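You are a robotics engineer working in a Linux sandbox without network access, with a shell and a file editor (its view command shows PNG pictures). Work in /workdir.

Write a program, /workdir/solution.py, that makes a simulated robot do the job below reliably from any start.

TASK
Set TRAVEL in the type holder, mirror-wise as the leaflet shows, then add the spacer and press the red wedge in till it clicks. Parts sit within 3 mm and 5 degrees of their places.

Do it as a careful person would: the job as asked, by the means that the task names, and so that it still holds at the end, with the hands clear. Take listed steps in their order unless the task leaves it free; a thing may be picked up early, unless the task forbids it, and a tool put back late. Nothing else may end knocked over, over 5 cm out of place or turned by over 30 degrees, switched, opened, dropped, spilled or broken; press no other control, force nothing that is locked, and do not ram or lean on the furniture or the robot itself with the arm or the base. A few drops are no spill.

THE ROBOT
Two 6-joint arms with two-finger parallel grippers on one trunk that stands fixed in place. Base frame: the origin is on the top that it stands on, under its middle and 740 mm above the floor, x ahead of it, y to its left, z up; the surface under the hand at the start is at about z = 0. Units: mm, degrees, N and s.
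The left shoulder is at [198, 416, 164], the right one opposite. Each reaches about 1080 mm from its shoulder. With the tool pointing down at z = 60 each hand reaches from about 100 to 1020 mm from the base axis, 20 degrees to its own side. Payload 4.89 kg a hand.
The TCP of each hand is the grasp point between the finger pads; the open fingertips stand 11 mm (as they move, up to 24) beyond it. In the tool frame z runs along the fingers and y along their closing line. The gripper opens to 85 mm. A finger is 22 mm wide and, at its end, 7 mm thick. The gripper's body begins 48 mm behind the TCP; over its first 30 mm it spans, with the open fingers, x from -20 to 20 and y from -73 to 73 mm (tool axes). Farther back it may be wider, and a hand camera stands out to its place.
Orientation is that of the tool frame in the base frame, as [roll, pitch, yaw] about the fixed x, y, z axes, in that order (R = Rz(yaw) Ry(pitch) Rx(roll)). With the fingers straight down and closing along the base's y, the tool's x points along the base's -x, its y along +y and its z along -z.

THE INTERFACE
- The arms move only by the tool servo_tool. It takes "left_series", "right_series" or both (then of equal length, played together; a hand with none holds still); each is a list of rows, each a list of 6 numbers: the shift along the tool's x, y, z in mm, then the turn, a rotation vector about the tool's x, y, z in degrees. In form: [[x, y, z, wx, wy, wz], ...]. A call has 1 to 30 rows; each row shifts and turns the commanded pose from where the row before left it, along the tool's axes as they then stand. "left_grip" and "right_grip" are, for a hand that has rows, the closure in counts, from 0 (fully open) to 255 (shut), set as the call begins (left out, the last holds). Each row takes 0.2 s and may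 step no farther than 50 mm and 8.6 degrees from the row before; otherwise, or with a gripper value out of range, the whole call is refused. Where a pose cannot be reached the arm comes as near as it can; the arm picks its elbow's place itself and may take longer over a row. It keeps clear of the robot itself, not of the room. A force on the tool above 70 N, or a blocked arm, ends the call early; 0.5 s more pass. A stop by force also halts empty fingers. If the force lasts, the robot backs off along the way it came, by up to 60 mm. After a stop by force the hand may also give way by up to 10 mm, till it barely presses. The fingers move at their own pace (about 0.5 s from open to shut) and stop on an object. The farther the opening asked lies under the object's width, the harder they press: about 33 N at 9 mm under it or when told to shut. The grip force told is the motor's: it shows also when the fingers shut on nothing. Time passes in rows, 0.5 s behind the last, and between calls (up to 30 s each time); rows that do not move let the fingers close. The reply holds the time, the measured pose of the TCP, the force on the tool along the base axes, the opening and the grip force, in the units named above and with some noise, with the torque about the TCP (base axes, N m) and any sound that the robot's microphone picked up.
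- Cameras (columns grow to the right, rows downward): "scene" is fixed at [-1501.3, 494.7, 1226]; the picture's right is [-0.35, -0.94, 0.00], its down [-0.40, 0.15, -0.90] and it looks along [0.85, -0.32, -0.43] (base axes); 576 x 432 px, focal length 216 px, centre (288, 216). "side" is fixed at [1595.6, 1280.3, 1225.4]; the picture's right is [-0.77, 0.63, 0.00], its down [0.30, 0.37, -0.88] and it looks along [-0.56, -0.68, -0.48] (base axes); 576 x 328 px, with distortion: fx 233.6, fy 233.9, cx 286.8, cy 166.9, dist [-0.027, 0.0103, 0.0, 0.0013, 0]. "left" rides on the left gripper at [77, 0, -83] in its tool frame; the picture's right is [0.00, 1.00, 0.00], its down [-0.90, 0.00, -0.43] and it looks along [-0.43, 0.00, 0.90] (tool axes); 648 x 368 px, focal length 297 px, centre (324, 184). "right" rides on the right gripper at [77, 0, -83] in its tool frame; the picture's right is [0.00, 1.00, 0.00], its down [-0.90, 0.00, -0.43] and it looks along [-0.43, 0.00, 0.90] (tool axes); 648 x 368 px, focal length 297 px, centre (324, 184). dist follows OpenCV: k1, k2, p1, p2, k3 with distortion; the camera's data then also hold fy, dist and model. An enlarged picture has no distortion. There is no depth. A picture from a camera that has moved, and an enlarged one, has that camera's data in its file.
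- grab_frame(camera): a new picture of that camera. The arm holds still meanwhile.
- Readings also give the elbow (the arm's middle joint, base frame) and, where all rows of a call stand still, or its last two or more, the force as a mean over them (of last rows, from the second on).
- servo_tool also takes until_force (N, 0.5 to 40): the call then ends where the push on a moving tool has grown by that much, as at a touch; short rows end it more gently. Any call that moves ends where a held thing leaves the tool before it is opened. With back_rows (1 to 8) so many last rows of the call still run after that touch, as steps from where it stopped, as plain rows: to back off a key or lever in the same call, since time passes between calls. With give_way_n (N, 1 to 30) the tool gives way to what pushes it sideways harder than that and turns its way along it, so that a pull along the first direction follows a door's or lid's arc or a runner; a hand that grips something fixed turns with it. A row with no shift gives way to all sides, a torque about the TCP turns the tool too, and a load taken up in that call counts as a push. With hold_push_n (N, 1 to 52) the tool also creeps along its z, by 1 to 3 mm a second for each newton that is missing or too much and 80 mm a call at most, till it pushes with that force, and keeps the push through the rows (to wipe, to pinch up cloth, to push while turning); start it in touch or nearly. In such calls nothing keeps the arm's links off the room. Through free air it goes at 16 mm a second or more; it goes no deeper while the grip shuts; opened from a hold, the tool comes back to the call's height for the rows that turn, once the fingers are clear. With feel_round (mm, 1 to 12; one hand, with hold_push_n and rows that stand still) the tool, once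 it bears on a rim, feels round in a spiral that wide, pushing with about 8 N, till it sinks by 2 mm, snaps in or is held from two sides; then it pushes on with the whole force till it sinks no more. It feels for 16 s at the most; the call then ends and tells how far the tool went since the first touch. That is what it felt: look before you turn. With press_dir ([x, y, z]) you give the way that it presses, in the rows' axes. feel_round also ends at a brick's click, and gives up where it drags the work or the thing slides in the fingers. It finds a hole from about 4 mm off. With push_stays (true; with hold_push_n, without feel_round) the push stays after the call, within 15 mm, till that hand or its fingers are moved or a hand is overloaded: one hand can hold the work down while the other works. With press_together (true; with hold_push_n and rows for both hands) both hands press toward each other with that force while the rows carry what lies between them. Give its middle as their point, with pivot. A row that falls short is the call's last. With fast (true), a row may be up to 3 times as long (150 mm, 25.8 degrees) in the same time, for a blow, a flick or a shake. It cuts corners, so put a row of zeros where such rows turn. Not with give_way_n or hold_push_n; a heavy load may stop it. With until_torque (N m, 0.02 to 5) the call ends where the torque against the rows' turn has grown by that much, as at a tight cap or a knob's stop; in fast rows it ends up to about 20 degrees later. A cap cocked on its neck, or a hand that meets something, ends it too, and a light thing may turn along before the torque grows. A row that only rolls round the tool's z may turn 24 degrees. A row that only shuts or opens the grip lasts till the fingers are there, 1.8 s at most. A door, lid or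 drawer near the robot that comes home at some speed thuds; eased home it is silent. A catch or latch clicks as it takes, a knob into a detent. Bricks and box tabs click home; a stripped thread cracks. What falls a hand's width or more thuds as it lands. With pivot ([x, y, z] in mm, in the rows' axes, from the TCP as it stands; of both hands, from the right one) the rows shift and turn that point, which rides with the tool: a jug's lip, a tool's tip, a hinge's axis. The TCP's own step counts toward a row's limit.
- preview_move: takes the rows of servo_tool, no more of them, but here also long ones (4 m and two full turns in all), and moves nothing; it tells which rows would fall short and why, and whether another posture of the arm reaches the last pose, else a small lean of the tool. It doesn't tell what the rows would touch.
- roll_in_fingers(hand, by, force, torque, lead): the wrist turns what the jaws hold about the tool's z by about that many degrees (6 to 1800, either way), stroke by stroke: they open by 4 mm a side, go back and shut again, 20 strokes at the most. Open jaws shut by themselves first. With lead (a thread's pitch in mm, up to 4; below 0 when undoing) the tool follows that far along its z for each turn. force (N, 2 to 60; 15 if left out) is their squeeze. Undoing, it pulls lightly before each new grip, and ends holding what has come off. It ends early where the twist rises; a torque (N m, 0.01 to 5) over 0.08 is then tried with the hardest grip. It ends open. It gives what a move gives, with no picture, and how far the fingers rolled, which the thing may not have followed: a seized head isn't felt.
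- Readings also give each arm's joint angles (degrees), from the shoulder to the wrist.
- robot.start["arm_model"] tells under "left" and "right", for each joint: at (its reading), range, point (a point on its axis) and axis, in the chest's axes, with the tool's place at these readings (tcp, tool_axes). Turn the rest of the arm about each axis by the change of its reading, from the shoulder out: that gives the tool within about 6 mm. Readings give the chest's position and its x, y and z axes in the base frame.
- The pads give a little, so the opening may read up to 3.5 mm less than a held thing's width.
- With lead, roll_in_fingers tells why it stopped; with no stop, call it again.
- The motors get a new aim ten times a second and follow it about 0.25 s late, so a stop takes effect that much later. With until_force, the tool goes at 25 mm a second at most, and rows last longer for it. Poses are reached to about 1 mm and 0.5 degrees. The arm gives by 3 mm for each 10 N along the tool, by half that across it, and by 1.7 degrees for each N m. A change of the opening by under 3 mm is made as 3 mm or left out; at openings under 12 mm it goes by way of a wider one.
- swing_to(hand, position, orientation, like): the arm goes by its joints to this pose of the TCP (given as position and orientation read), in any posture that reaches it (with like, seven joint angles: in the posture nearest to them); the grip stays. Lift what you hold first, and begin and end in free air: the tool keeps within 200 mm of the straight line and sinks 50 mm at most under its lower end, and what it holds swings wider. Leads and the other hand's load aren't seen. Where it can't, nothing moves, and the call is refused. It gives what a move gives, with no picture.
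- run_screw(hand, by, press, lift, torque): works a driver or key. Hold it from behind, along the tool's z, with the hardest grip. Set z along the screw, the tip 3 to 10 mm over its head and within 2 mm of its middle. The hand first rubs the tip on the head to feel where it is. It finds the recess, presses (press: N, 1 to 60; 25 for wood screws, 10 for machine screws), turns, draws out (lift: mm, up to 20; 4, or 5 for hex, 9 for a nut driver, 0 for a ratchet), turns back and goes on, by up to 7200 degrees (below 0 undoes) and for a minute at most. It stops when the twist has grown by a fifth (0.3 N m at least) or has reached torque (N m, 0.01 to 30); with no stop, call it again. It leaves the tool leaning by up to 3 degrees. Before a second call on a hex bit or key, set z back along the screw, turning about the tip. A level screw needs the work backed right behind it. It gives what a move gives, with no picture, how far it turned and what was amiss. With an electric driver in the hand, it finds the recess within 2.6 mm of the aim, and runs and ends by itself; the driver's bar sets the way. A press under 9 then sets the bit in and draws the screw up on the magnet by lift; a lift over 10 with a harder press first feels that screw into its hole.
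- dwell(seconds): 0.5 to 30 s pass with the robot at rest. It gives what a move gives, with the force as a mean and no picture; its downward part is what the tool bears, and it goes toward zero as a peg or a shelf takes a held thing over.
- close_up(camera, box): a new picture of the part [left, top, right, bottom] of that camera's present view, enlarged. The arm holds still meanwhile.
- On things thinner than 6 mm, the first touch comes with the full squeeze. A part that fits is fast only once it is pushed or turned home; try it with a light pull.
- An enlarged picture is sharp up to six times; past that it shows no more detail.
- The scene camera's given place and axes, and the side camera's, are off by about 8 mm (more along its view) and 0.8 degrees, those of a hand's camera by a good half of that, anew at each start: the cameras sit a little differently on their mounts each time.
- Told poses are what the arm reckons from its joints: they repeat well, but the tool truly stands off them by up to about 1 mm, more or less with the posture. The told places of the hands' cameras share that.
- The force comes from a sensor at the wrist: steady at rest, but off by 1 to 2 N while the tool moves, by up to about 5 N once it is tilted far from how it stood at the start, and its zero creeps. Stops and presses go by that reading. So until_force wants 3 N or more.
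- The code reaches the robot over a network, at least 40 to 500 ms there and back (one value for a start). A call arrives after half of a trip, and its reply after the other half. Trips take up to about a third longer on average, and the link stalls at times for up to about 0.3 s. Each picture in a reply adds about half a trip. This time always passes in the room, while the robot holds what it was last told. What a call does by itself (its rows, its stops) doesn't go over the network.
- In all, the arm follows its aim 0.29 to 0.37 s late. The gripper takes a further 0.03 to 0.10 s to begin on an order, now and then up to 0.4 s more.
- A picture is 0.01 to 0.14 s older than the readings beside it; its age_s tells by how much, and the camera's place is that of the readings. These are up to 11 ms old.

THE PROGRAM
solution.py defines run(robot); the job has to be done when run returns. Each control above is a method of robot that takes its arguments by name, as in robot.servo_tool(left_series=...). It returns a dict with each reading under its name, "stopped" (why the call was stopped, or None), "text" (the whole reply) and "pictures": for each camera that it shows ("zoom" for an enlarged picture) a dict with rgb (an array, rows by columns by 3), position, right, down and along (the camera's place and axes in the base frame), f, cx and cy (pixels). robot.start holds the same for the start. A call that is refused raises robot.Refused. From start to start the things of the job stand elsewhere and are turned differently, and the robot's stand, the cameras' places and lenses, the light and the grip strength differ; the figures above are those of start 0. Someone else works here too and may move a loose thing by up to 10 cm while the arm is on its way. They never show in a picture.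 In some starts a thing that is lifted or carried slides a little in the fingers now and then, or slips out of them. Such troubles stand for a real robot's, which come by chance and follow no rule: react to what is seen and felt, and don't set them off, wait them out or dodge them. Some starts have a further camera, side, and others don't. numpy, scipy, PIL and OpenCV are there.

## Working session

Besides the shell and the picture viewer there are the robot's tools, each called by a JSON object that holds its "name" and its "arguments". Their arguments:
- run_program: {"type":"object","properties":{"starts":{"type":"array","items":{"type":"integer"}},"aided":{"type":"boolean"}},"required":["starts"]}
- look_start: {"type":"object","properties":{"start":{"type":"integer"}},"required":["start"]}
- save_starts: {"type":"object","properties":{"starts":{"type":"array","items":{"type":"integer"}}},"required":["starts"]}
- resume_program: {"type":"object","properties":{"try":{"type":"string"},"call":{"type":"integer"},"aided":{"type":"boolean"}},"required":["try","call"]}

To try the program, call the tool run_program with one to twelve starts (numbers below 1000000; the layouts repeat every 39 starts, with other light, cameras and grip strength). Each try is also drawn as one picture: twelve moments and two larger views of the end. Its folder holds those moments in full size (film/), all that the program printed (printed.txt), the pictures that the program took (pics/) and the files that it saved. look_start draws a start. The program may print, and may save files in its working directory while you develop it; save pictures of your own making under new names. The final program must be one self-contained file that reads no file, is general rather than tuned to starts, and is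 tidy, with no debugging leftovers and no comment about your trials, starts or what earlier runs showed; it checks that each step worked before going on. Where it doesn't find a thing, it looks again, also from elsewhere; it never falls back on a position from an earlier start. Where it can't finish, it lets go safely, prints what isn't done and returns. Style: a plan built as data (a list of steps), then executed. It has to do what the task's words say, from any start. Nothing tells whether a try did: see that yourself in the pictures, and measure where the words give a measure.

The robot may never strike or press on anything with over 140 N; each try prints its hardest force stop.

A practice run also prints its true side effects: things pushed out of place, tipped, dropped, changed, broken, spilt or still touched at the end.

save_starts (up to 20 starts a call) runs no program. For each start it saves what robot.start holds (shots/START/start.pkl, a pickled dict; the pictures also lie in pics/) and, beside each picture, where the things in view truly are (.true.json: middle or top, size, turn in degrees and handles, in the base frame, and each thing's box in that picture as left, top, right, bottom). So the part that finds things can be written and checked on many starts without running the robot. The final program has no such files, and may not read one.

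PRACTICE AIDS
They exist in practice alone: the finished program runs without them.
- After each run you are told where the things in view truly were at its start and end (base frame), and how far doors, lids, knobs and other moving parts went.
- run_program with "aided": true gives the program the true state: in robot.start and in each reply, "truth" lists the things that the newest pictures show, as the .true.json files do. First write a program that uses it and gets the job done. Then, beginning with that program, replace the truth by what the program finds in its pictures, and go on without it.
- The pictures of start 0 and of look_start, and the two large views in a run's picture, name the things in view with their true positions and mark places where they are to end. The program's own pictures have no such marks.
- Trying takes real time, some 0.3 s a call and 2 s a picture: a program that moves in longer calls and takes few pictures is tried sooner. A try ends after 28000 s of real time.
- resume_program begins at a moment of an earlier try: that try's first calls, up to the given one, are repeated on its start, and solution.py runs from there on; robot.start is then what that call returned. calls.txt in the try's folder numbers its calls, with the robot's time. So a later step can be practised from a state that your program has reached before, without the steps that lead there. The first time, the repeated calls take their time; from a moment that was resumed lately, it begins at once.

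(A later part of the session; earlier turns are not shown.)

```bash
cd /workdir && wc -l src/* && cat build.sh && cat src/a_geom.py src/b_kin.py
```

```text
  260 src/a_geom.py
  144 src/b_kin.py
  343 src/c_vision.py
  134 src/d_scene.py
  156 src/e_arm.py
  147 src/f_plan.py
  157 src/g_look.py
  277 src/h_job.py
 1618 total
#!/bin/bash
# ./build.sh [dev/trace.py [RUN CALL]]
cd /workdir; cat src/*.py $1 > solution.py; [ -n "$2" ] && echo "RESUME=('$2',$3)" >> solution.py; python -m py_compile solution.py && echo built
"""Set TRAVEL mirror-wise in the type holder, add the spacer and press the wedge home.

Units are mm, degrees and N.  A pose is a 4 x 4 matrix in the base frame.  The holder's
frame lies in the middle of its rim, x toward the handle, z up.  A part's frame lies in the
middle of its foot and has the holder's axes once the part is set.
"""
import contextlib
import functools
import itertools
from collections import Counter, namedtuple

import cv2
import numpy as np
from scipy import ndimage
from scipy.optimize import least_squares
from scipy.spatial.distance import cdist
from scipy.spatial.transform import Rotation

WORD = 'TRAVEL'
UP = np.array([0.0, 0.0, 1.0])


class Trouble(Exception):
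    """A step did not work out."""


class OutOfReach(Trouble):
    """The arm fell short of its aim."""


class NotFound(Trouble):
    """A search all over the table came to nothing."""


# ---------------------------------------------------------------- poses

def pose(rotation=np.eye(3), position=(0, 0, 0)):
    result = np.eye(4)
    result[:3, :3], result[:3, 3] = rotation, position
    return result


def turn(axis, degrees):
    """The pose that turns about x, y or z."""
    c, s = np.cos(np.radians(degrees)), np.sin(np.radians(degrees))
    i, j = {'x': (1, 2), 'y': (2, 0), 'z': (0, 1)}[axis]
    result = np.eye(4)
    result[i, i], result[i, j], result[j, i], result[j, j] = c, -s, s, c
    return result


def shift(x, y, z):
    return pose(position=(x, y, z))


def twist(six):
    """The pose for a shift and a rotation vector."""
    return pose(Rotation.from_rotvec(six[3:6], degrees=True).as_matrix(), six[:3])


def difference(a, b):
    """Shift and rotation vector from pose a to pose b, in a's axes."""
    step = np.linalg.inv(a) @ b
    return np.r_[step[:3, 3], Rotation.from_matrix(step[:3, :3]).as_rotvec(degrees=True)]


def nudged(start, six):
    """The pose shifted, and turned about its own origin, in base axes."""
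    return pose(twist(six)[:3, :3] @ start[:3, :3], start[:3, 3] + six[:3])


def apply(frame, points):
    return np.asarray(points, float) @ frame[:3, :3].T + frame[:3, 3]


def raised(start, height):
    return shift(0, 0, height) @ start


def unit(vector):
    return vector / np.linalg.norm(vector)


def angle_between(a, b):
    return np.degrees(np.arccos(np.clip(np.dot(a, b), -1, 1)))


def tool_pose(position, heading, pitch=0.0):
    """Fingers down, the camera toward the heading, the fingertips swung its way by pitch."""
    return shift(*position) @ turn('z', heading) @ turn('x', 180) @ turn('y', pitch)


def box_corners(low, high):
    return np.array(list(itertools.product(*zip(low, high))), float)


# ---------------------------------------------------------------- the things of the job

RIM_HEIGHT = 37.0
CHANNEL_DEPTH = 11.0
CHANNEL_HEAD = 57.9
CASE_FLOOR = 5.0
BODY_DEPTH = 17.0
BODY_HEIGHT = 22.0
RELIEF = 2.0
HOLDER_BOXES = (
    ((-69.9, -16.1, -17), (69.9, 16.1, 0)),
    ((-63, -26, -37), (63, 26, -8)),
    ((-12, -48, -37), (12, 48, -29)),
    ((69, -4, -13), (84, 4, -4)),
    ((82, -11, -20), (152, 11, 2)),
)

# Body width and the outline of the raised letter seen from above, in tenths of a mm.
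GLYPHS = {
    'T': (15.3, [[-67, 67, -67, 30, -58, 30, -53, 56, -16, 56, -16, -56, -38, -60, -38, -67,
                 38, -67, 38, -60, 16, -56, 16, 56, 53, 56, 58, 30, 67, 30, 67, 67]]),
    'R': (16.35, [[72, 67, -12, 67, -25, 63, -41, 54, -49, 36, -48, 16, -37, 0, -23, -8, -59, -57,
                   -72, -60, -72, -67, -28, -67, 7, -11, 24, -11, 24, -56, 8, -60, 8, -67, 72, -67,
                   72, -60, 56, -56, 56, 56, 72, 60],
                  [-10, 52, 4, 56, 24, 56, 24, 1, -2, 2, -14, 10, -18, 20, -18, 39]]),
    'A': (16.9, [[-15, 67, -65, -57, -75, -60, -75, -67, -13, -67, -13, -60, -28, -56, -15, -23,
                  37, -23, 50, -56, 33, -60, 33, -67, 75, -67, 75, -60, 65, -57, 16, 67],
                 [11, 46, 32, -11, -11, -11]]),
    'V': (15.85, [[-70, 67, -70, 60, -58, 57, -7, -67, 7, -67, 60, 57, 70, 60, 70, 67, 13, 67,
                   13, 60, 26, 56, -10, -27, -44, 57, -32, 60, -32, 67]]),
    'E': (14.85, [[-56, 67, -56, 33, -46, 33, -42, 56, 13, 56, 13, 7, -23, 7, -27, 21, -37, 21,
                   -37, -19, -27, -19, -23, -5, 13, -5, 13, -56, -47, -55, -55, -29, -65, -29,
                   -63, -67, 65, -67, 65, -60, 48, -56, 48, 56, 65, 60, 65, 67]]),
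    'L': (14.35, [[-7, 67, -7, 60, 13, 56, 13, -56, -44, -56, -53, -27, -62, -27, -59, -67,
                   62, -67, 62, -60, 45, -56, 45, 56, 62, 60, 62, 67]]),
}


class Edges:
    """Points along a thing's edges, with their directions and the two faces that meet there."""

    def __init__(self, lines, spacing, fewest=0):
        rows = []
        for a, b, face_1, face_2, bright_left in lines:
            a, b = np.array(a, float), np.array(b, float)
            length = np.linalg.norm(b - a)
            count = max(int(length / spacing), fewest)
            rows += [np.r_[a + (b - a) * (k + 0.5) / count, (b - a) / length, face_1, face_2, bright_left]
                     for k in range(count)]
        rows = np.array(rows)
        self.points, self.directions, self.faces_1, self.faces_2 = np.split(rows[:, :12], 4, axis=1)
        self.bright_left = rows[:, 12]


def ring(points):
    return zip(points, np.roll(points, -1, axis=0))


def outline_lines(outline, height, hole=False):
    """The edges of a level face that is brighter than what lies round it."""
    if (cv2.contourArea(np.float32(outline), oriented=True) < 0) != hole:
        outline = outline[::-1]
    return [((*a, height), (*b, height), UP, UP, 1) for a, b in ring(outline)]


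def prism_lines(profile):
    """The edges of a counter-clockwise (x, z) profile drawn out over the channel's width."""
    normals = [np.array([b[1] - a[1], 0, a[0] - b[0]]) / np.linalg.norm(b - a) for a, b in ring(profile)]
    half, lines = BODY_DEPTH / 2, []
    for k, (a, b) in enumerate(ring(profile)):
        lines.append(((a[0], -half, a[1]), (a[0], half, a[1]), normals[k - 1], normals[k], 0))
        lines += [((a[0], side * half, a[1]), (b[0], side * half, b[1]), normals[k], (0, side, 0), 0)
                  for side in (-1, 1)]
    return lines, normals


class Part:
    """A letter, the spacer or the wedge: its shape and its place in the holder."""

    def __init__(self, name, profile, head, outlines=(), alike=(np.eye(4),)):
        self.name, self.outlines, self.alike = name, outlines, alike
        self.profile = np.array(profile, float)
        self.width, self.body_height = np.ptp(self.profile, axis=0)
        self.height = self.body_height + (RELIEF if outlines else 0)
        self.middle = np.array([0, 0, self.body_height / 2])
        self.place = shift(head - self.width / 2, 0, -CHANNEL_DEPTH)
        self.corners = np.array([(x, side * BODY_DEPTH / 2, z and self.height)
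                                 for x, z in self.profile for side in (-1, 1)])
        lines, normals = prism_lines(self.profile)
        self.faces = normals + [np.array([0.0, side, 0.0]) for side in (-1, 1)]
        self.closings = [face for face in self.faces if not (outlines and face[2])
                         and any(face @ other < -0.999 for other in self.faces)]
        lattice = itertools.product(*[np.arange(low + 0.5, high, 1.5) for low, high
                                      in zip(self.corners.min(0), self.corners.max(0))])
        self.inner = np.array([(x, y, z) for x, y, z in lattice
                               if cv2.pointPolygonTest(np.float32(self.profile), (x, z), False) > 0])
        self.body_edges, self.plain = Edges(lines, 2.0), self.plain_faces()
        for k, outline in enumerate(outlines):
            lines += outline_lines(outline, self.height, hole=k > 0)
        self.edges = Edges(lines, 1.5)

    def plain_faces(self):
        """Each face that bears no letter, with points over its middle."""
        body, faces = np.minimum(self.corners, (np.inf, np.inf, self.body_height)), np.array(self.faces)
        depth, plain = (body @ faces.T).max(0) - self.inner @ faces.T, []
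        for k, face in enumerate(faces):
            if not (self.outlines and face[2] > 0):
                under = (depth[:, k] < 1.5) & (np.delete(depth, k, axis=1).min(1) > 1.9)
                plain.append((face, self.inner[under] + np.outer(depth[under, k], face)))
        return plain

    def resting(self, face, x, y, yaw, support):
        """The pose with that face down on a level support, the middle over (x, y)."""
        axis = np.cross(face, -UP)
        size = np.linalg.norm(axis)
        axis = axis / size if size > 1e-6 else np.array([0.0, 1.0, 0.0])
        lying = turn('z', yaw) @ twist(np.r_[0, 0, 0, axis * angle_between(face, -UP)])
        middle = apply(lying, self.middle)
        return shift(x - middle[0], y - middle[1], support - self.lowest(lying)) @ lying

    def swivelled(self, at, yaw):
        """The pose turned about the upright through the part's middle."""
        return nudged(at @ shift(*self.middle), (0, 0, 0, 0, 0, yaw)) @ shift(*-self.middle)

    def lowest(self, at):
        return apply(at, self.corners)[:, 2].min()

    def face_down(self, at):
        return int(np.argmin(np.array(self.faces) @ at[2, :3]))

    def relief(self, step):
        """Level points over the letter's face and how much of each the letter covers."""
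        fine = 0.05
        size = np.round(np.array([self.width - 0.6, BODY_DEPTH - 0.6]) / step).astype(int)
        canvas = np.zeros(np.round(size[::-1] * step / fine).astype(int), np.float32)
        centre = np.array(canvas.shape[::-1]) / 2 - 0.5
        cv2.fillPoly(canvas, [np.round(o / fine + centre).astype(np.int32) for o in self.outlines], 1.0)
        x, y = np.meshgrid(*[(np.arange(n) - (n - 1) / 2) * step for n in size])
        cover = cv2.resize(canvas, tuple(size), interpolation=cv2.INTER_AREA)
        return np.dstack([x, y, np.full_like(x, self.height)]), cover


def make_parts():
    """The parts in the order of the leaflet, from the handle's end on."""
    def block(width, height):
        return [(-width / 2, 0), (width / 2, 0), (width / 2, height), (-width / 2, height)]

    parts, head = [], CHANNEL_HEAD
    for letter in WORD:
        width, outlines = GLYPHS[letter]
        outlines = [np.reshape(o, (-1, 2)) / 10 for o in outlines]
        parts.append(Part(letter, block(width, BODY_HEIGHT), head, outlines))
        head -= width
    over = shift(0, 0, 20) @ turn('y', 180)
    parts.append(Part('spacer', block(12, 20), head,
                      alike=(np.eye(4), turn('z', 180), over, turn('z', 180) @ over)))
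    parts.append(Part('wedge', [(-1.7, 0), (6.75, 0), (6.75, 22), (-6.75, 22)], head - 12))
    return parts


RIM_CORNERS = np.array([(-1, -1, 0), (1, -1, 0), (1, 1, 0), (-1, 1, 0)]) * (69.85, 16.05, 0)
RIM_EDGES = Edges(outline_lines(RIM_CORNERS[:, :2], 0), 3.0, fewest=30)


# ---------------------------------------------------------------- the robot's build

ARM_FOOT = np.array([60.0, -420.0, 164.0])
SIDE_OFFSET, UPPER_ARM, FOREARM, WRIST, HAND = 134.0, 425.0, 392.0, 100.0, 242.0
JOINT_RANGE = np.array([(-170, 170), (-50, 100), (12, 162), (-60, 265), (10, 170), (-168, 168)])
MIRROR = {'right': np.eye(4), 'left': np.diag([1.0, -1.0, 1.0, 1.0])}
CAMERA = np.array([77.0, 0.0, -83.0])
CAMERA_PITCH = 25.6
CAMERA_POSE = shift(*CAMERA) @ turn('y', -CAMERA_PITCH) @ turn('z', 90)
FOCAL, PICTURE_SIZE = 297.0, np.array([648.0, 368.0])
PAD_WIDTH, PAD_THICKNESS, PAD_ROUNDING = 22.0, 7.0, 4.5
FULL_OPENING = 85.0
PARKED = {'left': tool_pose((-300, 700, 380), 330), 'right': tool_pose((400, -300, 400), 180)}

# Each link as a row of balls: its frame, its two ends, the number of balls and their radius.
LINKS = (
    (0, (0, 0, -140), (0, 0, 0), 4, 80),
    (0, (0, 50, 0), (0, 155, 0), 3, 78),
    (1, (0, 137, -370), (0, 137, -60), 7, 63),
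    (1, (0, 0, 0), (0, 150, 0), 4, 42),
    (2, (0, 7, -330), (0, 7, -60), 6, 50),
    (2, (0, 0, 0), (0, 134, 0), 3, 71),
    (3, (0, 0, -280), (0, 0, -100), 5, 62),
    (3, (80, 0, -100), (80, 0, -100), 1, 22),
    (3, (0, 0, -50), (0, 0, 0), 2, 38),
)
BALL_FRAMES = np.concatenate([[frame] * count for frame, _, _, count, _ in LINKS])
BALL_PLACES = np.concatenate([np.linspace((*a, 1), (*b, 1), count) for _, a, b, count, _ in LINKS])
BALL_RADII = np.concatenate([[radius] * count for _, _, _, count, radius in LINKS])
TRUNK_BALLS, FOREARM_BALLS, HAND_BALLS = slice(0, 14), slice(18, 27), slice(24, None)
UNDERSIDE = np.array([apply(turn('z', heading) @ turn('y', slope), (0.85, 0, 0))
                      for heading in range(0, 360, 45) for slope in (0, 40, 75)])


def tip_reach(opening):
    """How far the fingertips stand beyond the TCP."""
    return np.interp(opening, (0, 18, 25, 31, 45, 65, 85), (23.9, 24.2, 23.8, 23.3, 21.4, 17.4, 10.8))


def finger_hulls(opening):
    """Corner sets, in the tool frame, of the pads, their backs and their links."""
    gap, tip, hulls = opening / 2, tip_reach(opening), []
    for side in (-1, 1):
        pad = box_corners((-11, gap, tip - 38), (11, gap + PAD_THICKNESS, tip))
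        back = box_corners((-7.5, gap + 6, tip - 38), (7.5, gap + 13.5, tip - 6))
        link = np.r_[box_corners((-14, gap, tip - 45), (14, gap + 24, tip - 36)),
                     box_corners((-20, 5, -78), (20, 73, -60))]
        hulls += [corners * (1, side, 1) for corners in (pad, back, link)]
    return hulls


def pad_points(opening, spacing):
    """Points over a pad's face with its rounded corners, as (x, 0, z) in the tool frame."""
    half = PAD_WIDTH / 2
    x, back = np.meshgrid(np.linspace(-half, half, int(PAD_WIDTH / spacing) + 1), np.arange(0, 30, spacing))
    outward = np.maximum(np.abs(x) - half + PAD_ROUNDING, 0)
    back = back + PAD_ROUNDING - np.sqrt(PAD_ROUNDING ** 2 - outward ** 2)
    return np.column_stack([x.ravel(), 0 * x.ravel(), tip_reach(opening) - back.ravel()])


@functools.lru_cache(None)
def hand_points(opening):
    """Points over the outside of the whole hand, in the tool frame."""
    def shell(low, high, spacing=11):
        points = np.array(list(itertools.product(*[np.linspace(a, b, int((b - a) / spacing) + 2)
                                                   for a, b in zip(low, high)])))
        return points[(np.isclose(points, low) | np.isclose(points, high)).any(1)]

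    gap, tip = opening / 2, tip_reach(opening)
    finger = np.vstack([pad_points(opening, 4.4) + (0, gap + y, 0) for y in (0, PAD_THICKNESS)]
                       + [shell((-7.5, gap + 13, tip - 30), (7.5, gap + 13.5, tip - 6), 7),
                          shell((-14, gap, tip - 45), (14, gap + 24, tip - 36))])
    body = [(44 * np.cos(a), 44 * np.sin(a), z) for a in np.radians(range(0, 360, 18)) for z in range(-80, -300, -20)]
    return np.vstack([finger, finger * (1, -1, 1), body, shell((-20, -73, -78), (20, 73, -48)),
                      shell((59, -28, -126), (103, 28, -72)), shell((-57, -20, -122), (-35, 20, -80))])


def looking_at(point, distance, heading, pitch):
    """The tool's pose that puts the point in the middle of its camera's picture."""
    tool = tool_pose((0, 0, 0), heading, pitch)
    return shift(*(point - apply(tool @ CAMERA_POSE, (0, 0, distance)))) @ tool


def arm_frames(joints):
    """Shoulder, elbow, wrist and the tool's pose of an arm built like the right one."""
    j1, j2, j3, j4, j5, j6 = joints
    shoulder = shift(*ARM_FOOT) @ turn('z', j1)
    elbow = shoulder @ turn('y', j2) @ shift(0, 0, UPPER_ARM)
    wrist = elbow @ turn('y', j3) @ shift(0, 0, FOREARM)
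    tool = (wrist @ turn('y', -j4) @ shift(WRIST, SIDE_OFFSET, 0) @ turn('x', 90 - j5)
            @ turn('y', 180) @ turn('z', j6) @ shift(0, 0, HAND))
    return shoulder, elbow, wrist, tool


def tool_at(side, joints):
    return MIRROR[side] @ arm_frames(joints)[3] @ MIRROR[side]


def joints_for(side, tool):
    """The joint angles for a tool pose, elbow up and wrist outward; out of their range if it is beyond reach."""
    tool = MIRROR[side] @ tool @ MIRROR[side]
    tool_x, tool_z = tool[:3, 0], tool[:3, 2]
    centre = tool[:3, 3] - HAND * tool_z - ARM_FOOT
    j1 = np.arctan2(centre[1], centre[0]) - np.arcsin(min(SIDE_OFFSET / np.hypot(*centre[:2]), 1))
    j1 = (j1 + np.pi) % (2 * np.pi) - np.pi
    out, across = np.array([np.cos(j1), np.sin(j1), 0]), np.array([-np.sin(j1), np.cos(j1), 0])
    lean = np.arctan2(-tool_z @ out, -tool_z[2])
    link = np.cos(lean) * out - np.sin(lean) * UP
    wrist = centre - WRIST * link
    ahead, above = wrist @ out, wrist[2]
    bend = np.clip((ahead ** 2 + above ** 2 - UPPER_ARM ** 2 - FOREARM ** 2) / (2 * UPPER_ARM * FOREARM), -1, 1)
    j3 = np.arccos(bend)
    j2 = np.arctan2(ahead, above) - np.arctan2(FOREARM * np.sin(j3), UPPER_ARM + FOREARM * bend)
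    j5 = np.pi / 2 - np.arcsin(np.clip(tool_z @ across, -1, 1))
    j6 = np.arctan2(-link @ -tool[:3, 1], -link @ tool_x)
    return np.degrees([j1, j2, j3, j2 + j3 - lean, j5, j6])


def arm_balls(side, joints):
    frames = MIRROR[side] @ np.array(arm_frames(joints))
    return np.einsum('nij,nj->ni', frames[BALL_FRAMES], BALL_PLACES)[:, :3]


OTHER_ARM = {'left': arm_balls('right', joints_for('right', PARKED['right'])),
             'right': arm_balls('left', joints_for('left', PARKED['left']))}


def from_uprights(points):
    """Each point's distance from the head's leaning mast and from the arms' feet."""
    x, y, z = points.T
    mast = np.hypot(x - np.interp(z, (70, 700), (6, -142)), y) - np.interp(z, (55, 100), (49, 14))
    foot = np.hypot(x - ARM_FOOT[0], np.abs(y) + ARM_FOOT[1]) - 84
    return np.minimum(mast, np.maximum(foot, z - 120))


def self_margin(side, balls, hand):
    """How far an arm, given by its balls and its hand's points, keeps from the robot itself, the other arm parked."""
    radii = BALL_RADII
    own = cdist(balls[HAND_BALLS], balls[TRUNK_BALLS]) - radii[HAND_BALLS, None] - radii[TRUNK_BALLS]
    other = cdist(balls, OTHER_ARM[side]) - radii[:, None] - radii
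    forearm = from_uprights(balls[FOREARM_BALLS]) - radii[FOREARM_BALLS]
    return min(own.min(), other.min(), forearm.min(), from_uprights(hand).min())
```

```bash
cd /workdir && cat src/c_vision.py src/d_scene.py
```

```text
# ---------------------------------------------------------------- seeing

MOUNT_DOUBT = np.array([4.0, 4.0, 6.0, 0.6, 0.6, 0.6])
TABLE_GREEN = 0.09


def sample(image, pixels):
    """The image's values at these pixels, zero outside."""
    flat = np.float32(pixels).reshape(-1, 2)
    grid = np.resize(flat, (len(flat) // 512 + 1, 512, 2))
    values = cv2.remap(image, grid, None, cv2.INTER_LINEAR).reshape(-1, *image.shape[2:])
    return values[:len(flat)].reshape(*pixels.shape[:-1], *image.shape[2:])


def greenness(tone):
    return tone[..., 1] - (tone[..., 0] + tone[..., 2]) / 2


def redness(tone):
    return tone[..., 0] - tone[..., 1]


def yellowness(tone):
    return (tone[..., 0] + tone[..., 1]) / 2 - tone[..., 2]


class Picture:
    """A picture of a hand's camera.  It follows later changes of that camera's correction."""

    def __init__(self, data, correction, tool, opening):
        self.rgb = np.ascontiguousarray(data['rgb'], np.uint8)
        self.tone = np.log(self.rgb + np.float32(25))
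        self.told = pose(np.column_stack([data['right'], data['down'], data['along']]), data['position'])
        self.focal, self.centre = data['f'], np.array([data['cx'], data['cy']]) - 0.5
        self.correction, self.slopes = correction, {}
        self.in_view = 1 - self.silhouette(apply(tool, hull) for hull in finger_hulls(opening))
        self.in_view[:2] = self.in_view[-2:] = self.in_view[:, :2] = self.in_view[:, -2:] = 0

    @property
    def camera(self):
        return self.told @ twist(self.correction)

    def project(self, points, camera=None):
        camera = self.camera if camera is None else camera
        local = (points - camera[:3, 3]) @ camera[:3, :3]
        return self.centre + self.focal * local[..., :2] / np.maximum(local[..., 2:], 1)

    def on_level(self, pixels, height):
        camera = self.camera
        flat = (pixels - self.centre) / self.focal
        rays = np.concatenate([flat, np.ones_like(flat[..., :1])], axis=-1) @ camera[:3, :3].T
        return camera[:3, 3] + rays * (height - camera[2, 3]) / np.minimum(rays[..., 2:], -0.05)

    def scale(self, point):
        """Pixels to the mm at that point."""
        camera = self.camera
        return self.focal / max((point - camera[:3, 3]) @ camera[:3, 2], 20)

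    def shows(self, points):
        return sample(self.in_view, self.project(points)) > 0.9

    def silhouette(self, hulls):
        mask = np.zeros(self.rgb.shape[:2], np.float32)
        for hull in hulls:
            pixels = np.clip(self.project(hull), -9000, 9000).round().astype(np.int32)
            cv2.fillConvexPoly(mask, cv2.convexHull(pixels), 1.0)
        return mask

    def slope(self, blur):
        """The gradient of whichever colour changes most, as the height of a step."""
        blur = max(0.8, round(blur * 2) / 2)
        if blur not in self.slopes:
            smooth = cv2.GaussianBlur(self.rgb / np.float32(130), (0, 0), blur)
            both = np.stack([cv2.Sobel(smooth, -1, *order, ksize=1) for order in ((1, 0), (0, 1))], axis=-1)
            strongest = (both ** 2).sum(-1).argmax(-1)[..., None, None]
            self.slopes[blur] = np.take_along_axis(both, strongest, 2)[:, :, 0] * np.float32(1.25 * blur)
        return self.slopes[blur]

    def edge_view(self, edges, at):
        """The edge points that face the camera: their numbers, pixels and normals."""
        camera, points = self.camera, apply(at, edges.points)
        toward = (camera[:3, 3] - points) @ at[:3, :3]
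        toward /= np.linalg.norm(toward, axis=1, keepdims=True)
        facing = np.maximum((toward * edges.faces_1).sum(1), (toward * edges.faces_2).sum(1)) > 0.15
        pixels = self.project(points, camera)
        along = self.project(points + edges.directions @ at[:3, :3].T, camera) - pixels
        length = np.linalg.norm(along, axis=1)
        shown = np.flatnonzero(facing & (length > 0.3 * length.max()) & (sample(self.in_view, pixels) > 0.9))
        return shown, pixels[shown], along[shown, ::-1] * (1, -1) / length[shown, None]

    def edges_found(self, edges, at, reach, hidden=None):
        """Where the edges show within reach: model points, pixels, normals and the steps' heights."""
        shown, pixels, normals = self.edge_view(edges, at)
        if hidden and len(shown):
            keep = ~hidden(apply(at, edges.points[shown]), self.camera[:3, 3])
            shown, pixels, normals = shown[keep], pixels[keep], normals[keep]
        scale = self.scale(at[:3, 3])
        offsets = np.linspace(-1, 1, 41)
        span = max(reach * scale, 1.5)
        trail = pixels[:, None] + span * offsets[:, None] * normals[:, None]
        steps = (sample(self.slope(0.12 * scale), trail) * normals[:, None]).sum(-1)
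        steps = np.where(edges.bright_left[shown, None] > 0, steps, np.abs(steps))
        peaks = np.zeros_like(steps)
        peaks[:, 1:-1] = steps[:, 1:-1] * (steps[:, 1:-1] >= np.maximum(steps[:, :-2], steps[:, 2:]))
        best = (np.minimum(peaks, 0.3 + 0.1 * peaks) * (1 - 0.6 * offsets ** 2)).argmax(1)
        rows = np.arange(len(shown))
        return edges.points[shown], trail[rows, best], normals, peaks[rows, best]

    def faces_found(self, part, at, hidden):
        """For each plain face in good view: its colours, and at which of its points an edge shows."""
        eye = self.camera[:3, 3]
        for face, points in part.plain:
            points = apply(at, points)
            if angle_between(at[:3, :3] @ face, unit(eye - points.mean(0))) < 66:
                pixels = self.project(points[self.shows(points) & ~hidden(points, eye)])
                if len(pixels) > 12:
                    slopes = sample(self.slope(0.25 * self.scale(points[0])), pixels)
                    yield sample(self.tone, pixels), np.linalg.norm(slopes, axis=1) > 0.05


FAINTEST_EDGE, EDGE_NOISE = 0.035, 0.5
Fit = namedtuple('Fit', 'at share evidence')


def refine(pictures, edges, at, freedom, axes=np.eye(3), reaches=(1.5, 0.8, 0.6), hidden=None):
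    """Fit a thing's pose to the pictures' edges; freedom is how far it may shift and turn in those axes.

    Gives the pose, the share of its edges that were found in place, and by how many they outnumber the missing.
    """
    pivot = pose(axes, apply(at, edges.points.mean(0)))
    local = np.linalg.inv(pivot) @ at
    free = np.flatnonzero(freedom)
    stiffness = np.array(freedom, float)[free] ** -2
    scales = [picture.scale(pivot[:3, 3]) for picture in pictures]
    values = np.zeros(6)

    def misses(values, found):
        placed = pivot @ twist(values) @ local
        return np.concatenate([((picture.project(apply(placed, points)) - pixels) * normals).sum(1) / scale
                               for picture, scale, (points, pixels, normals, _) in zip(pictures, scales, found)])

    for reach in reaches:
        found = [picture.edges_found(edges, pivot @ twist(values) @ local, reach, hidden) for picture in pictures]
        strong = np.concatenate([steps for *_, steps in found]) > FAINTEST_EDGE
        if strong.sum() < 8:
            return Fit(at, 0.0, -np.inf)
        miss = misses(values, found)
        slopes = np.column_stack([(misses(values + 0.01 * np.eye(6)[k], found) - miss) / 0.01 for k in free])
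        change = np.zeros(len(free))
        for spread in np.array([1.0, 0.5, 0.3, 0.3]) * reach:
            weighted = slopes.T * strong / (1 + ((miss + slopes @ change) / spread) ** 2) / EDGE_NOISE ** 2
            change = -np.linalg.solve(weighted @ slopes + np.diag(stiffness),
                                      weighted @ miss + stiffness * values[free])
        values[free] += change
    in_place = strong & (np.abs(misses(values, found)) < max(0.35, 0.7 / min(scales)))
    return Fit(pivot @ twist(values) @ local, in_place.mean(), in_place.sum() - (~in_place).sum())


def holder_guesses(picture):
    """Poses at which the picture's colours suggest the holder, the likeliest first."""
    step, level = 2.5, 20.0
    x, y = np.meshgrid(np.arange(-150, 900, step), np.arange(-450, 1050, step))
    pixels = picture.project(np.dstack([x, y, np.full_like(x, level)]))
    ground = np.clip(sample(greenness(picture.tone), pixels), -0.35, 0.12)
    u, v = np.meshgrid(*[np.arange(-70, 71) * step] * 2)
    best, best_yaw = np.full(ground.shape, -1.0), np.zeros(ground.shape)
    for yaw in range(0, 360, 6):
        along, across, _ = np.moveaxis(apply(turn('z', -yaw), np.dstack([u, v, 0 * u])), -1, 0)
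        pattern = np.zeros(u.shape, np.float32)
        for (low, high), value in reversed(list(zip(HOLDER_BOXES, (-0.4, -1.0, -1.0, -0.4, -0.7)))):
            pattern[(along > low[0]) & (along < high[0]) & (across > low[1]) & (across < high[1])] = value
        pattern = cv2.GaussianBlur(pattern, (0, 0), 1.0) - cv2.GaussianBlur(pattern, (0, 0), 8.0)
        score = cv2.filter2D(ground, -1, pattern / np.linalg.norm(pattern))
        best_yaw[score > best] = yaw
        best = np.maximum(best, score)
    rows, columns = np.nonzero(best == ndimage.maximum_filter(best, 41))
    for k in np.argsort(-best[rows, columns])[:3]:
        cell = rows[k], columns[k]
        yield shift(x[cell], y[cell], RIM_HEIGHT) @ turn('z', best_yaw[cell]), best[cell]


def search(pictures, edges, poses, span, step, ways=np.eye(3)[:2]):
    """Try each pose at shifts up to span along those ways; give them best first, each at its best shift."""
    shifts = np.array(list(itertools.product(np.arange(-span, span + 0.1, step), repeat=len(ways)))) @ ways
    middle = apply(poses[0], edges.points.mean(0))
    totals, counts = np.zeros((len(poses), len(shifts))), np.zeros((len(poses), 1))
    for picture in pictures:
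        slope = picture.slope(0.55 * step * picture.scale(middle))
        field = slope / (np.linalg.norm(slope, axis=2, keepdims=True) + np.float32(0.12))
        moves = picture.project(middle + shifts) - picture.project(middle)
        for k, at in enumerate(poses):
            shown, pixels, normals = picture.edge_view(edges, at)
            agreement = np.einsum('snk,nk->sn', sample(field, pixels + moves[:, None]), normals)
            totals[k] += (agreement * np.where(edges.bright_left[shown] > 0, np.abs(agreement), agreement)).sum(1)
            counts[k] += len(shown)
    scores = totals / (counts + 5)
    return [shift(*shifts[scores[k].argmax()]) @ poses[k] for k in np.argsort(-scores.max(1))]


def rim_in(picture, guess):
    """The rim's fit in this one picture."""
    at = search([picture], RIM_EDGES, [guess @ turn('z', yaw) for yaw in range(-6, 7, 2)], 16, 2)[0]
    return refine([picture], RIM_EDGES, at, (5, 5, 5, 1, 1, 3), reaches=(3, 1.5, 0.8))


def fit_camera(sightings, holder, doubt, correction):
    """Correct the camera's mount so that the sightings of the rim's corners agree; give the holder's pose.

    The holder may be off by doubt (mm).  A sighting that will not agree is taken off the list.
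    """
    def placed(values):
        return nudged(holder, np.r_[values[6:9], 0, 0, values[9]])

    def misses(values):
        corners = apply(placed(values), RIM_CORNERS)
        return np.array([(picture.project(corners, picture.told @ twist(values)) - pixels).ravel()
                         / (1 + 0.2 * picture.scale(holder[:3, 3])) for picture, pixels in sightings])

    def residuals(values):
        return np.r_[misses(values).ravel() * 2, values[:6] / MOUNT_DOUBT, values[6:] / doubt,
                     (placed(values)[2, 3] - RIM_HEIGHT) / 0.3]

    while True:
        values = least_squares(residuals, np.r_[correction, np.zeros(4)], loss='soft_l1', f_scale=1.5).x
        worst = np.abs(misses(values)).max(1)
        if worst.max() < 3 or len(sightings) == 1:
            correction[:] = values[:6]
            return placed(values)
        del sightings[worst.argmax()]


def coloured_like(part, tone, ground):
    """Where the colours are those of the part, given the colours of the ground round about."""
    if part.name == 'wedge':
        return (redness(tone) > 0.42) & (yellowness(tone) < 0.8 * redness(tone))
    if part.name == 'spacer':
        unlike = np.hypot(greenness(tone - ground), yellowness(tone - ground)) > 0.07
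        return unlike & (np.abs(greenness(tone)) < 0.07) & (redness(tone) < 0.06) & (yellowness(tone) < 0.06)
    return (yellowness(tone) > np.maximum(yellowness(ground), 0.08) + 0.04) & (redness(tone) < 0.55 * yellowness(tone))


def spots(picture, part, height, covered):
    """Pixels at which the colours suggest such a part outside the covered hulls, the likeliest first."""
    scale = picture.scale(picture.on_level(PICTURE_SIZE / 2, height))
    shrink = min(1.0, 0.9 / scale)
    scale *= shrink
    small, free = (cv2.resize(image, None, fx=shrink, fy=shrink, interpolation=cv2.INTER_AREA)
                   for image in (picture.rgb, picture.in_view * (1 - picture.silhouette(covered))))
    tone, ground = (np.log(image + np.float32(25))
                    for image in (cv2.GaussianBlur(small, (0, 0), 0.7), cv2.medianBlur(small, int(25 * scale) * 2 + 1)))
    alike = free * coloured_like(part, tone, ground)
    bare = np.maximum(1 - free, (greenness(tone) > TABLE_GREEN - 0.02) | (yellowness(tone) > 0.07))
    xx, xy, yy = (ndimage.gaussian_filter(alike, 8 * scale, order) for order in ((2, 0), (1, 1), (0, 2)))
    roundness = -(8 * scale) ** 2 * ((xx + yy) / 2 + np.hypot((xx - yy) / 2, xy))
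    strength = roundness * (cv2.GaussianBlur(bare, (0, 0), 20 * scale) > 0.45)
    rows, columns = np.nonzero((strength == ndimage.maximum_filter(strength, int(24 * scale))) & (strength > 0.07))
    order = np.argsort(-strength[rows, columns])
    return (np.column_stack([columns, rows])[order] + 0.5) / shrink - 0.5


def judged(pictures, part, fit, hidden):
    """The fit, marked down where the part's plain faces show edges or another colour than theirs."""
    faces = [face for picture in pictures for face in picture.faces_found(part, fit.at, hidden)]
    if not faces:
        return fit
    tone = np.median(np.vstack([tones for tones, _ in faces]), axis=0)
    looks = 'wedge' if greenness(tone) < -0.12 else 'letter' if yellowness(tone) > 0.23 else 'spacer'
    if looks != ('letter' if part.outlines else part.name):
        return Fit(fit.at, 0.0, -np.inf)
    lettered = part.outlines and max(edges.mean() for _, edges in faces) > 0.4
    return Fit(fit.at, fit.share / 2 if lettered else fit.share, fit.evidence - 2 * sum(edges.sum() for _, edges in faces))


def best_fit(pictures, part, poses, hidden, freedom=(2, 2, 0.5, 0, 0, 8), **options):
    return max((judged(pictures, part, refine(pictures, part.edges, at, freedom, hidden=hidden, **options), hidden)
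                for at in poses), key=lambda fit: fit.evidence)


def match_resting(pictures, part, point, faces, support, hidden):
    """The best fit of the part near that point, turned any way, with one of these faces on the support."""
    poses = []
    for face in faces:
        turned = [part.resting(face, *point[:2], yaw, support) for yaw in range(0, 360, 10)]
        likeliest = search(pictures, part.edges, turned, 8.75, 1.25)[:2]
        poses += likeliest + [part.swivelled(likeliest[0], 180)] * bool(part.outlines and not face[2])
    return best_fit(pictures, part, poses, hidden)


def match_tumbled(pictures, part, point, hidden):
    """The best fit of the part near that point, leaning any way."""
    halves = [np.eye(4)] + [turn(axis, 180) for axis in 'xyz']
    poses = [pose(rotation, point) for rotation in Rotation.random(6000, random_state=0).as_matrix()]
    if part.name != 'wedge':
        poses = poses[::4]
    poses = search(pictures, part.body_edges, [at @ shift(*-part.middle) for at in poses], 7.5, 2.5, np.eye(3))
    fits = [refine(pictures, part.body_edges, at, (4, 4, 4, 12, 12, 12), reaches=(3, 2, 1.2, 0.8), hidden=hidden)
            for at in poses[:40]]
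    fit = max((judged(pictures, part, fit, hidden) for fit in fits), key=lambda fit: fit.evidence)
    variants = [fit.at @ shift(*part.middle) @ quarter @ half @ shift(*-part.middle)
                for half in halves for quarter in (np.eye(4), turn('z', 90))]
    return best_fit(pictures, part, variants, hidden, (2, 2, 2, 6, 6, 6))


def legibility(picture, part, at):
    """How well the face shows this letter where it agrees least: 1 at best, under 0.5 for another letter."""
    step = 0.25
    points, cover = part.relief(step)
    eye = apply(np.linalg.inv(at), picture.camera[:3, 3])
    under = points + (points - eye) * RELIEF / max(eye[2] - part.height, 1)
    used = (np.abs(under[..., :2]) < (part.width / 2 - 0.5, BODY_DEPTH / 2 - 0.5)).all(-1)
    used &= picture.shows(apply(at, points))
    if min(cover[used].sum(), (1 - cover[used]).sum()) < 0.15 * cover.size:
        return 0.0
    seen = sample(picture.rgb[..., 2].astype(np.float32), picture.project(apply(at, points)))
    dark, bright = np.median(seen[used & (cover < 0.1)]), np.median(seen[used & (cover > 0.9)])
    if bright < dark + 12:
        return 0.0
    cover = cv2.GaussianBlur(cover, (0, 0), 0.7 / picture.scale(at[:3, 3]) / step)
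    wrong = used * (np.clip((seen - dark) / (bright - dark), 0, 1) - cover)
    return 1 - np.abs(cv2.GaussianBlur(wrong, (0, 0), 0.6 / step)).max()


def match_held(picture, part, at, tool):
    """The best fit of a part that was gripped at that pose and may have slid between the pads since.

    One picture tells little about depth, so of all places along the line of sight it takes the likeliest: things slide down.
    """
    middle, closing = apply(at, part.middle), tool[:3, 1]
    sight = middle - picture.camera[:3, 3]
    across = np.cross(closing, sight)
    plane = np.array([across / np.linalg.norm(across), closing / 3])
    for angles in ([0], range(-20, 21, 5)):
        poses = [nudged(at @ shift(*part.middle), np.r_[0, 0, 0, closing * angle]) @ shift(*-part.middle)
                 for angle in angles]
        fit = max((refine([picture], part.edges, near, (3, 1, 3, 0, 3, 0), tool[:3, :3], (1.5, 1, 0.8, 0.6))
                   for near in search([picture], part.edges, poses, 7.5, 1.25, plane)[:3] + [at]),
                  key=lambda fit: fit.evidence)
        if fit.share > 0.8:
            break
    weighted = sight * (1, 1, 0.1)
    return fit._replace(at=shift(*sight * (weighted @ (middle - apply(fit.at, part.middle))) / (weighted @ sight)) @ fit.at)


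# ---------------------------------------------------------------- what stands on the table

Care = namedtuple('Care', 'reach gap intrusion')
CARES = (Care(8, 1.5, 0), Care(4, 1.2, 25), Care(4, 0.3, 60), Care(1, 0.3, 120), Care(1, -1, 300))
CELL, MAP_CORNER, TALLEST, FOREARM_CLEAR = 10.0, np.array([-500.0, -700.0]), 300.0, 170.0
CELLS = MAP_CORNER + CELL * np.moveaxis(np.indices((150, 190)), 0, -1)


def grown(hull, margin):
    """A hull's corners with a level margin round them."""
    return np.vstack([hull + (margin * np.cos(a), margin * np.sin(a), 0) for a in np.radians(range(0, 360, 45))])


class Room:
    """The free room over the table: known things as upright boxes, all else as a map of heights."""

    def __init__(self, hulls, table, heights, swings):
        self.table, self.heights, self.swings = table, heights, swings
        boxes = [cv2.minAreaRect(np.float32(hull[:, :2])) for hull in hulls]
        self.axes = np.reshape([turn('z', angle)[:2, :2].T for _, _, angle in boxes], (-1, 2))
        self.middles = (self.axes * np.repeat([box[0] for box in boxes], 2, axis=0).reshape(-1, 2)).sum(1)
        self.halves = np.ravel([box[1] for box in boxes]) / 2
        self.tops = np.array([hull[:, 2].max() for hull in hulls])

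    def apart(self, points):
        """Each point's distance from the known things; negative inside."""
        beside = np.abs(points[:, :2] @ self.axes.T - self.middles) - self.halves
        apart = np.maximum(np.maximum(beside[:, ::2], beside[:, 1::2]), points[:, 2:] - self.tops)
        return apart.min(1, initial=np.inf)

    def gap(self, points):
        """The least distance of the points from the table and the known things, up to 15 mm."""
        low = points[points[:, 2] < self.tops.max(initial=0) + 15]
        return min(self.apart(low).min(initial=15), points[:, 2].min() - self.table)

    def intrusion(self, points):
        """How deep the points reach into room that was not seen to be empty."""
        cells = np.clip(np.round((points[:, :2] - MAP_CORNER) / CELL), 0, np.array(self.heights.shape) - 1)
        return (self.heights[tuple(cells.astype(int).T)] - points[:, 2]).max()

    def margins(self, side, tool, outline, least_reach=-np.inf):
        """How near the arm comes to the robot itself and to known things, and how deep it reaches into unseen room."""
        joints = joints_for(side, tool)
        if joints[0] > self.swings[side] or np.any(joints != np.clip(joints, *JOINT_RANGE.T)):
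            return Care(-np.inf, 0, 0)
        balls, hand = arm_balls(side, joints), apply(tool, outline)
        if (reach := self_margin(side, balls, hand)) < least_reach:
            return Care(reach, 0, 0)
        forearm = balls[FOREARM_BALLS, None] + BALL_RADII[FOREARM_BALLS, None, None] * UNDERSIDE
        points = np.vstack([hand, forearm[forearm[..., 2] < FOREARM_CLEAR]])
        return Care(reach, self.gap(points), self.intrusion(points))

    def allows(self, side, tool, opening, care):
        reach, gap, intrusion = self.margins(side, tool, hand_points(round(opening)), care.reach)
        return reach >= care.reach and gap >= care.gap and intrusion <= care.intrusion

    def way_out(self, load, hand):
        """The level shift that takes a load from under or beside other things before it is lifted."""
        for distance in (0, 4, 8, 12):
            shifts = [way for way in grown(np.zeros((1, 3)), distance) if self.apart(load + way).min() > 2.5]
            if shifts:
                return max(shifts, key=lambda way: self.apart(np.vstack([load, hand]) + way).min())
        return np.zeros(3)

    def hides(self, points, eye):
        toward = (eye - points) / np.linalg.norm(eye - points, axis=1, keepdims=True)
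        rays = points[:, None] + np.array([1.5, 4, 8, 13, 19, 26])[:, None] * toward[:, None]
        return (self.apart(rays.reshape(-1, 3)) < -0.2).reshape(rays.shape[:2]).any(1)


class Scene:
    """Where things were last seen.  Spares are the hulls of letters that the word does not need."""

    def __init__(self):
        self.holder, self.places, self.spares, self.pictures = None, {}, [], []
        self.heights = np.full(CELLS.shape[:2], TALLEST)
        self.bare, self.case = np.zeros(CELLS.shape[:2], bool), []

    @property
    def table(self):
        return 0.0 if self.holder is None else self.holder[2, 3] - RIM_HEIGHT

    def holder_hulls(self):
        return [] if self.holder is None else [apply(self.holder, box_corners(*box)) for box in HOLDER_BOXES]

    def part_hulls(self, without=None):
        return [apply(at, part.corners) for part, at in self.places.items() if part is not without]

    def room(self, without=None):
        hulls = self.holder_hulls() + self.part_hulls(without) + self.spares
        return Room(hulls, self.table, self.heights, {side: self.swing(side) for side in MIRROR})

    def swing(self, side):
        """How far an arm may turn inward: where the table goes on behind it, things may stand in its shoulder's way."""
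        behind = CELLS - apply(MIRROR[side], ARM_FOOT)[:2]
        return 5 if self.bare[(behind[..., 0] < -360) & (np.abs(behind[..., 1]) < 300)].sum() > 100 else 180

    def is_set(self, part, tolerance):
        """Whether the part was last seen at its place, within tolerance (mm) and 4 degrees."""
        if part not in self.places:
            return False
        misses = [difference(self.holder @ part.place, self.places[part] @ alike) for alike in part.alike]
        return any(np.linalg.norm(miss[:3]) < tolerance and np.linalg.norm(miss[3:]) < 4 for miss in misses)

    def chart(self):
        """Map how tall unknown things may be: room is empty where the table or the type case shows through it."""
        known = [grown(hull, 7) for hull in self.holder_hulls() + self.part_hulls()]
        levels = np.arange(0, TALLEST + 1, 15)
        points = np.stack([np.dstack([CELLS, np.full(CELLS.shape[:2], self.table + z)]) for z in levels], axis=2)
        empty = np.zeros(points.shape[:3], bool)
        empty[..., -1] = True
        for picture in self.pictures:
            green = cv2.blur(greenness(picture.tone), (3, 3)) > TABLE_GREEN
            wooden = cv2.blur(yellowness(picture.tone), (9, 9)) > 0.05
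            through = green | (wooden * picture.silhouette(self.case) + picture.silhouette(known) > 0)
            pixels = picture.project(points)
            empty |= sample(cv2.erode(through * picture.in_view, None), pixels) > 0.5
            self.bare |= sample(green * picture.in_view, pixels[:, :, 0]) > 0.5
        tall = ndimage.maximum_filter(levels[empty.argmax(2)], 3)
        self.heights = self.table + np.where(tall > 0, tall, -TALLEST)

    def free_spots(self, without):
        """Places on the bare table with room round them, the handiest first."""
        points = np.column_stack([CELLS.reshape(-1, 2), np.full(self.bare.size, self.table)])
        room = np.minimum(ndimage.distance_transform_edt(self.bare).ravel() * CELL, self.room(without).apart(points))
        far = np.linalg.norm(points - self.holder[:3, 3], axis=1)
        merit = np.where(room > 40, np.minimum(room, 80) - 0.2 * far, -np.inf)
        spots = []
        while len(spots) < 8 and merit.max() > -np.inf:
            spots.append(points[merit.argmax(), :2])
            merit[np.linalg.norm(points[:, :2] - spots[-1], axis=1) < 70] = -np.inf
        return spots
```

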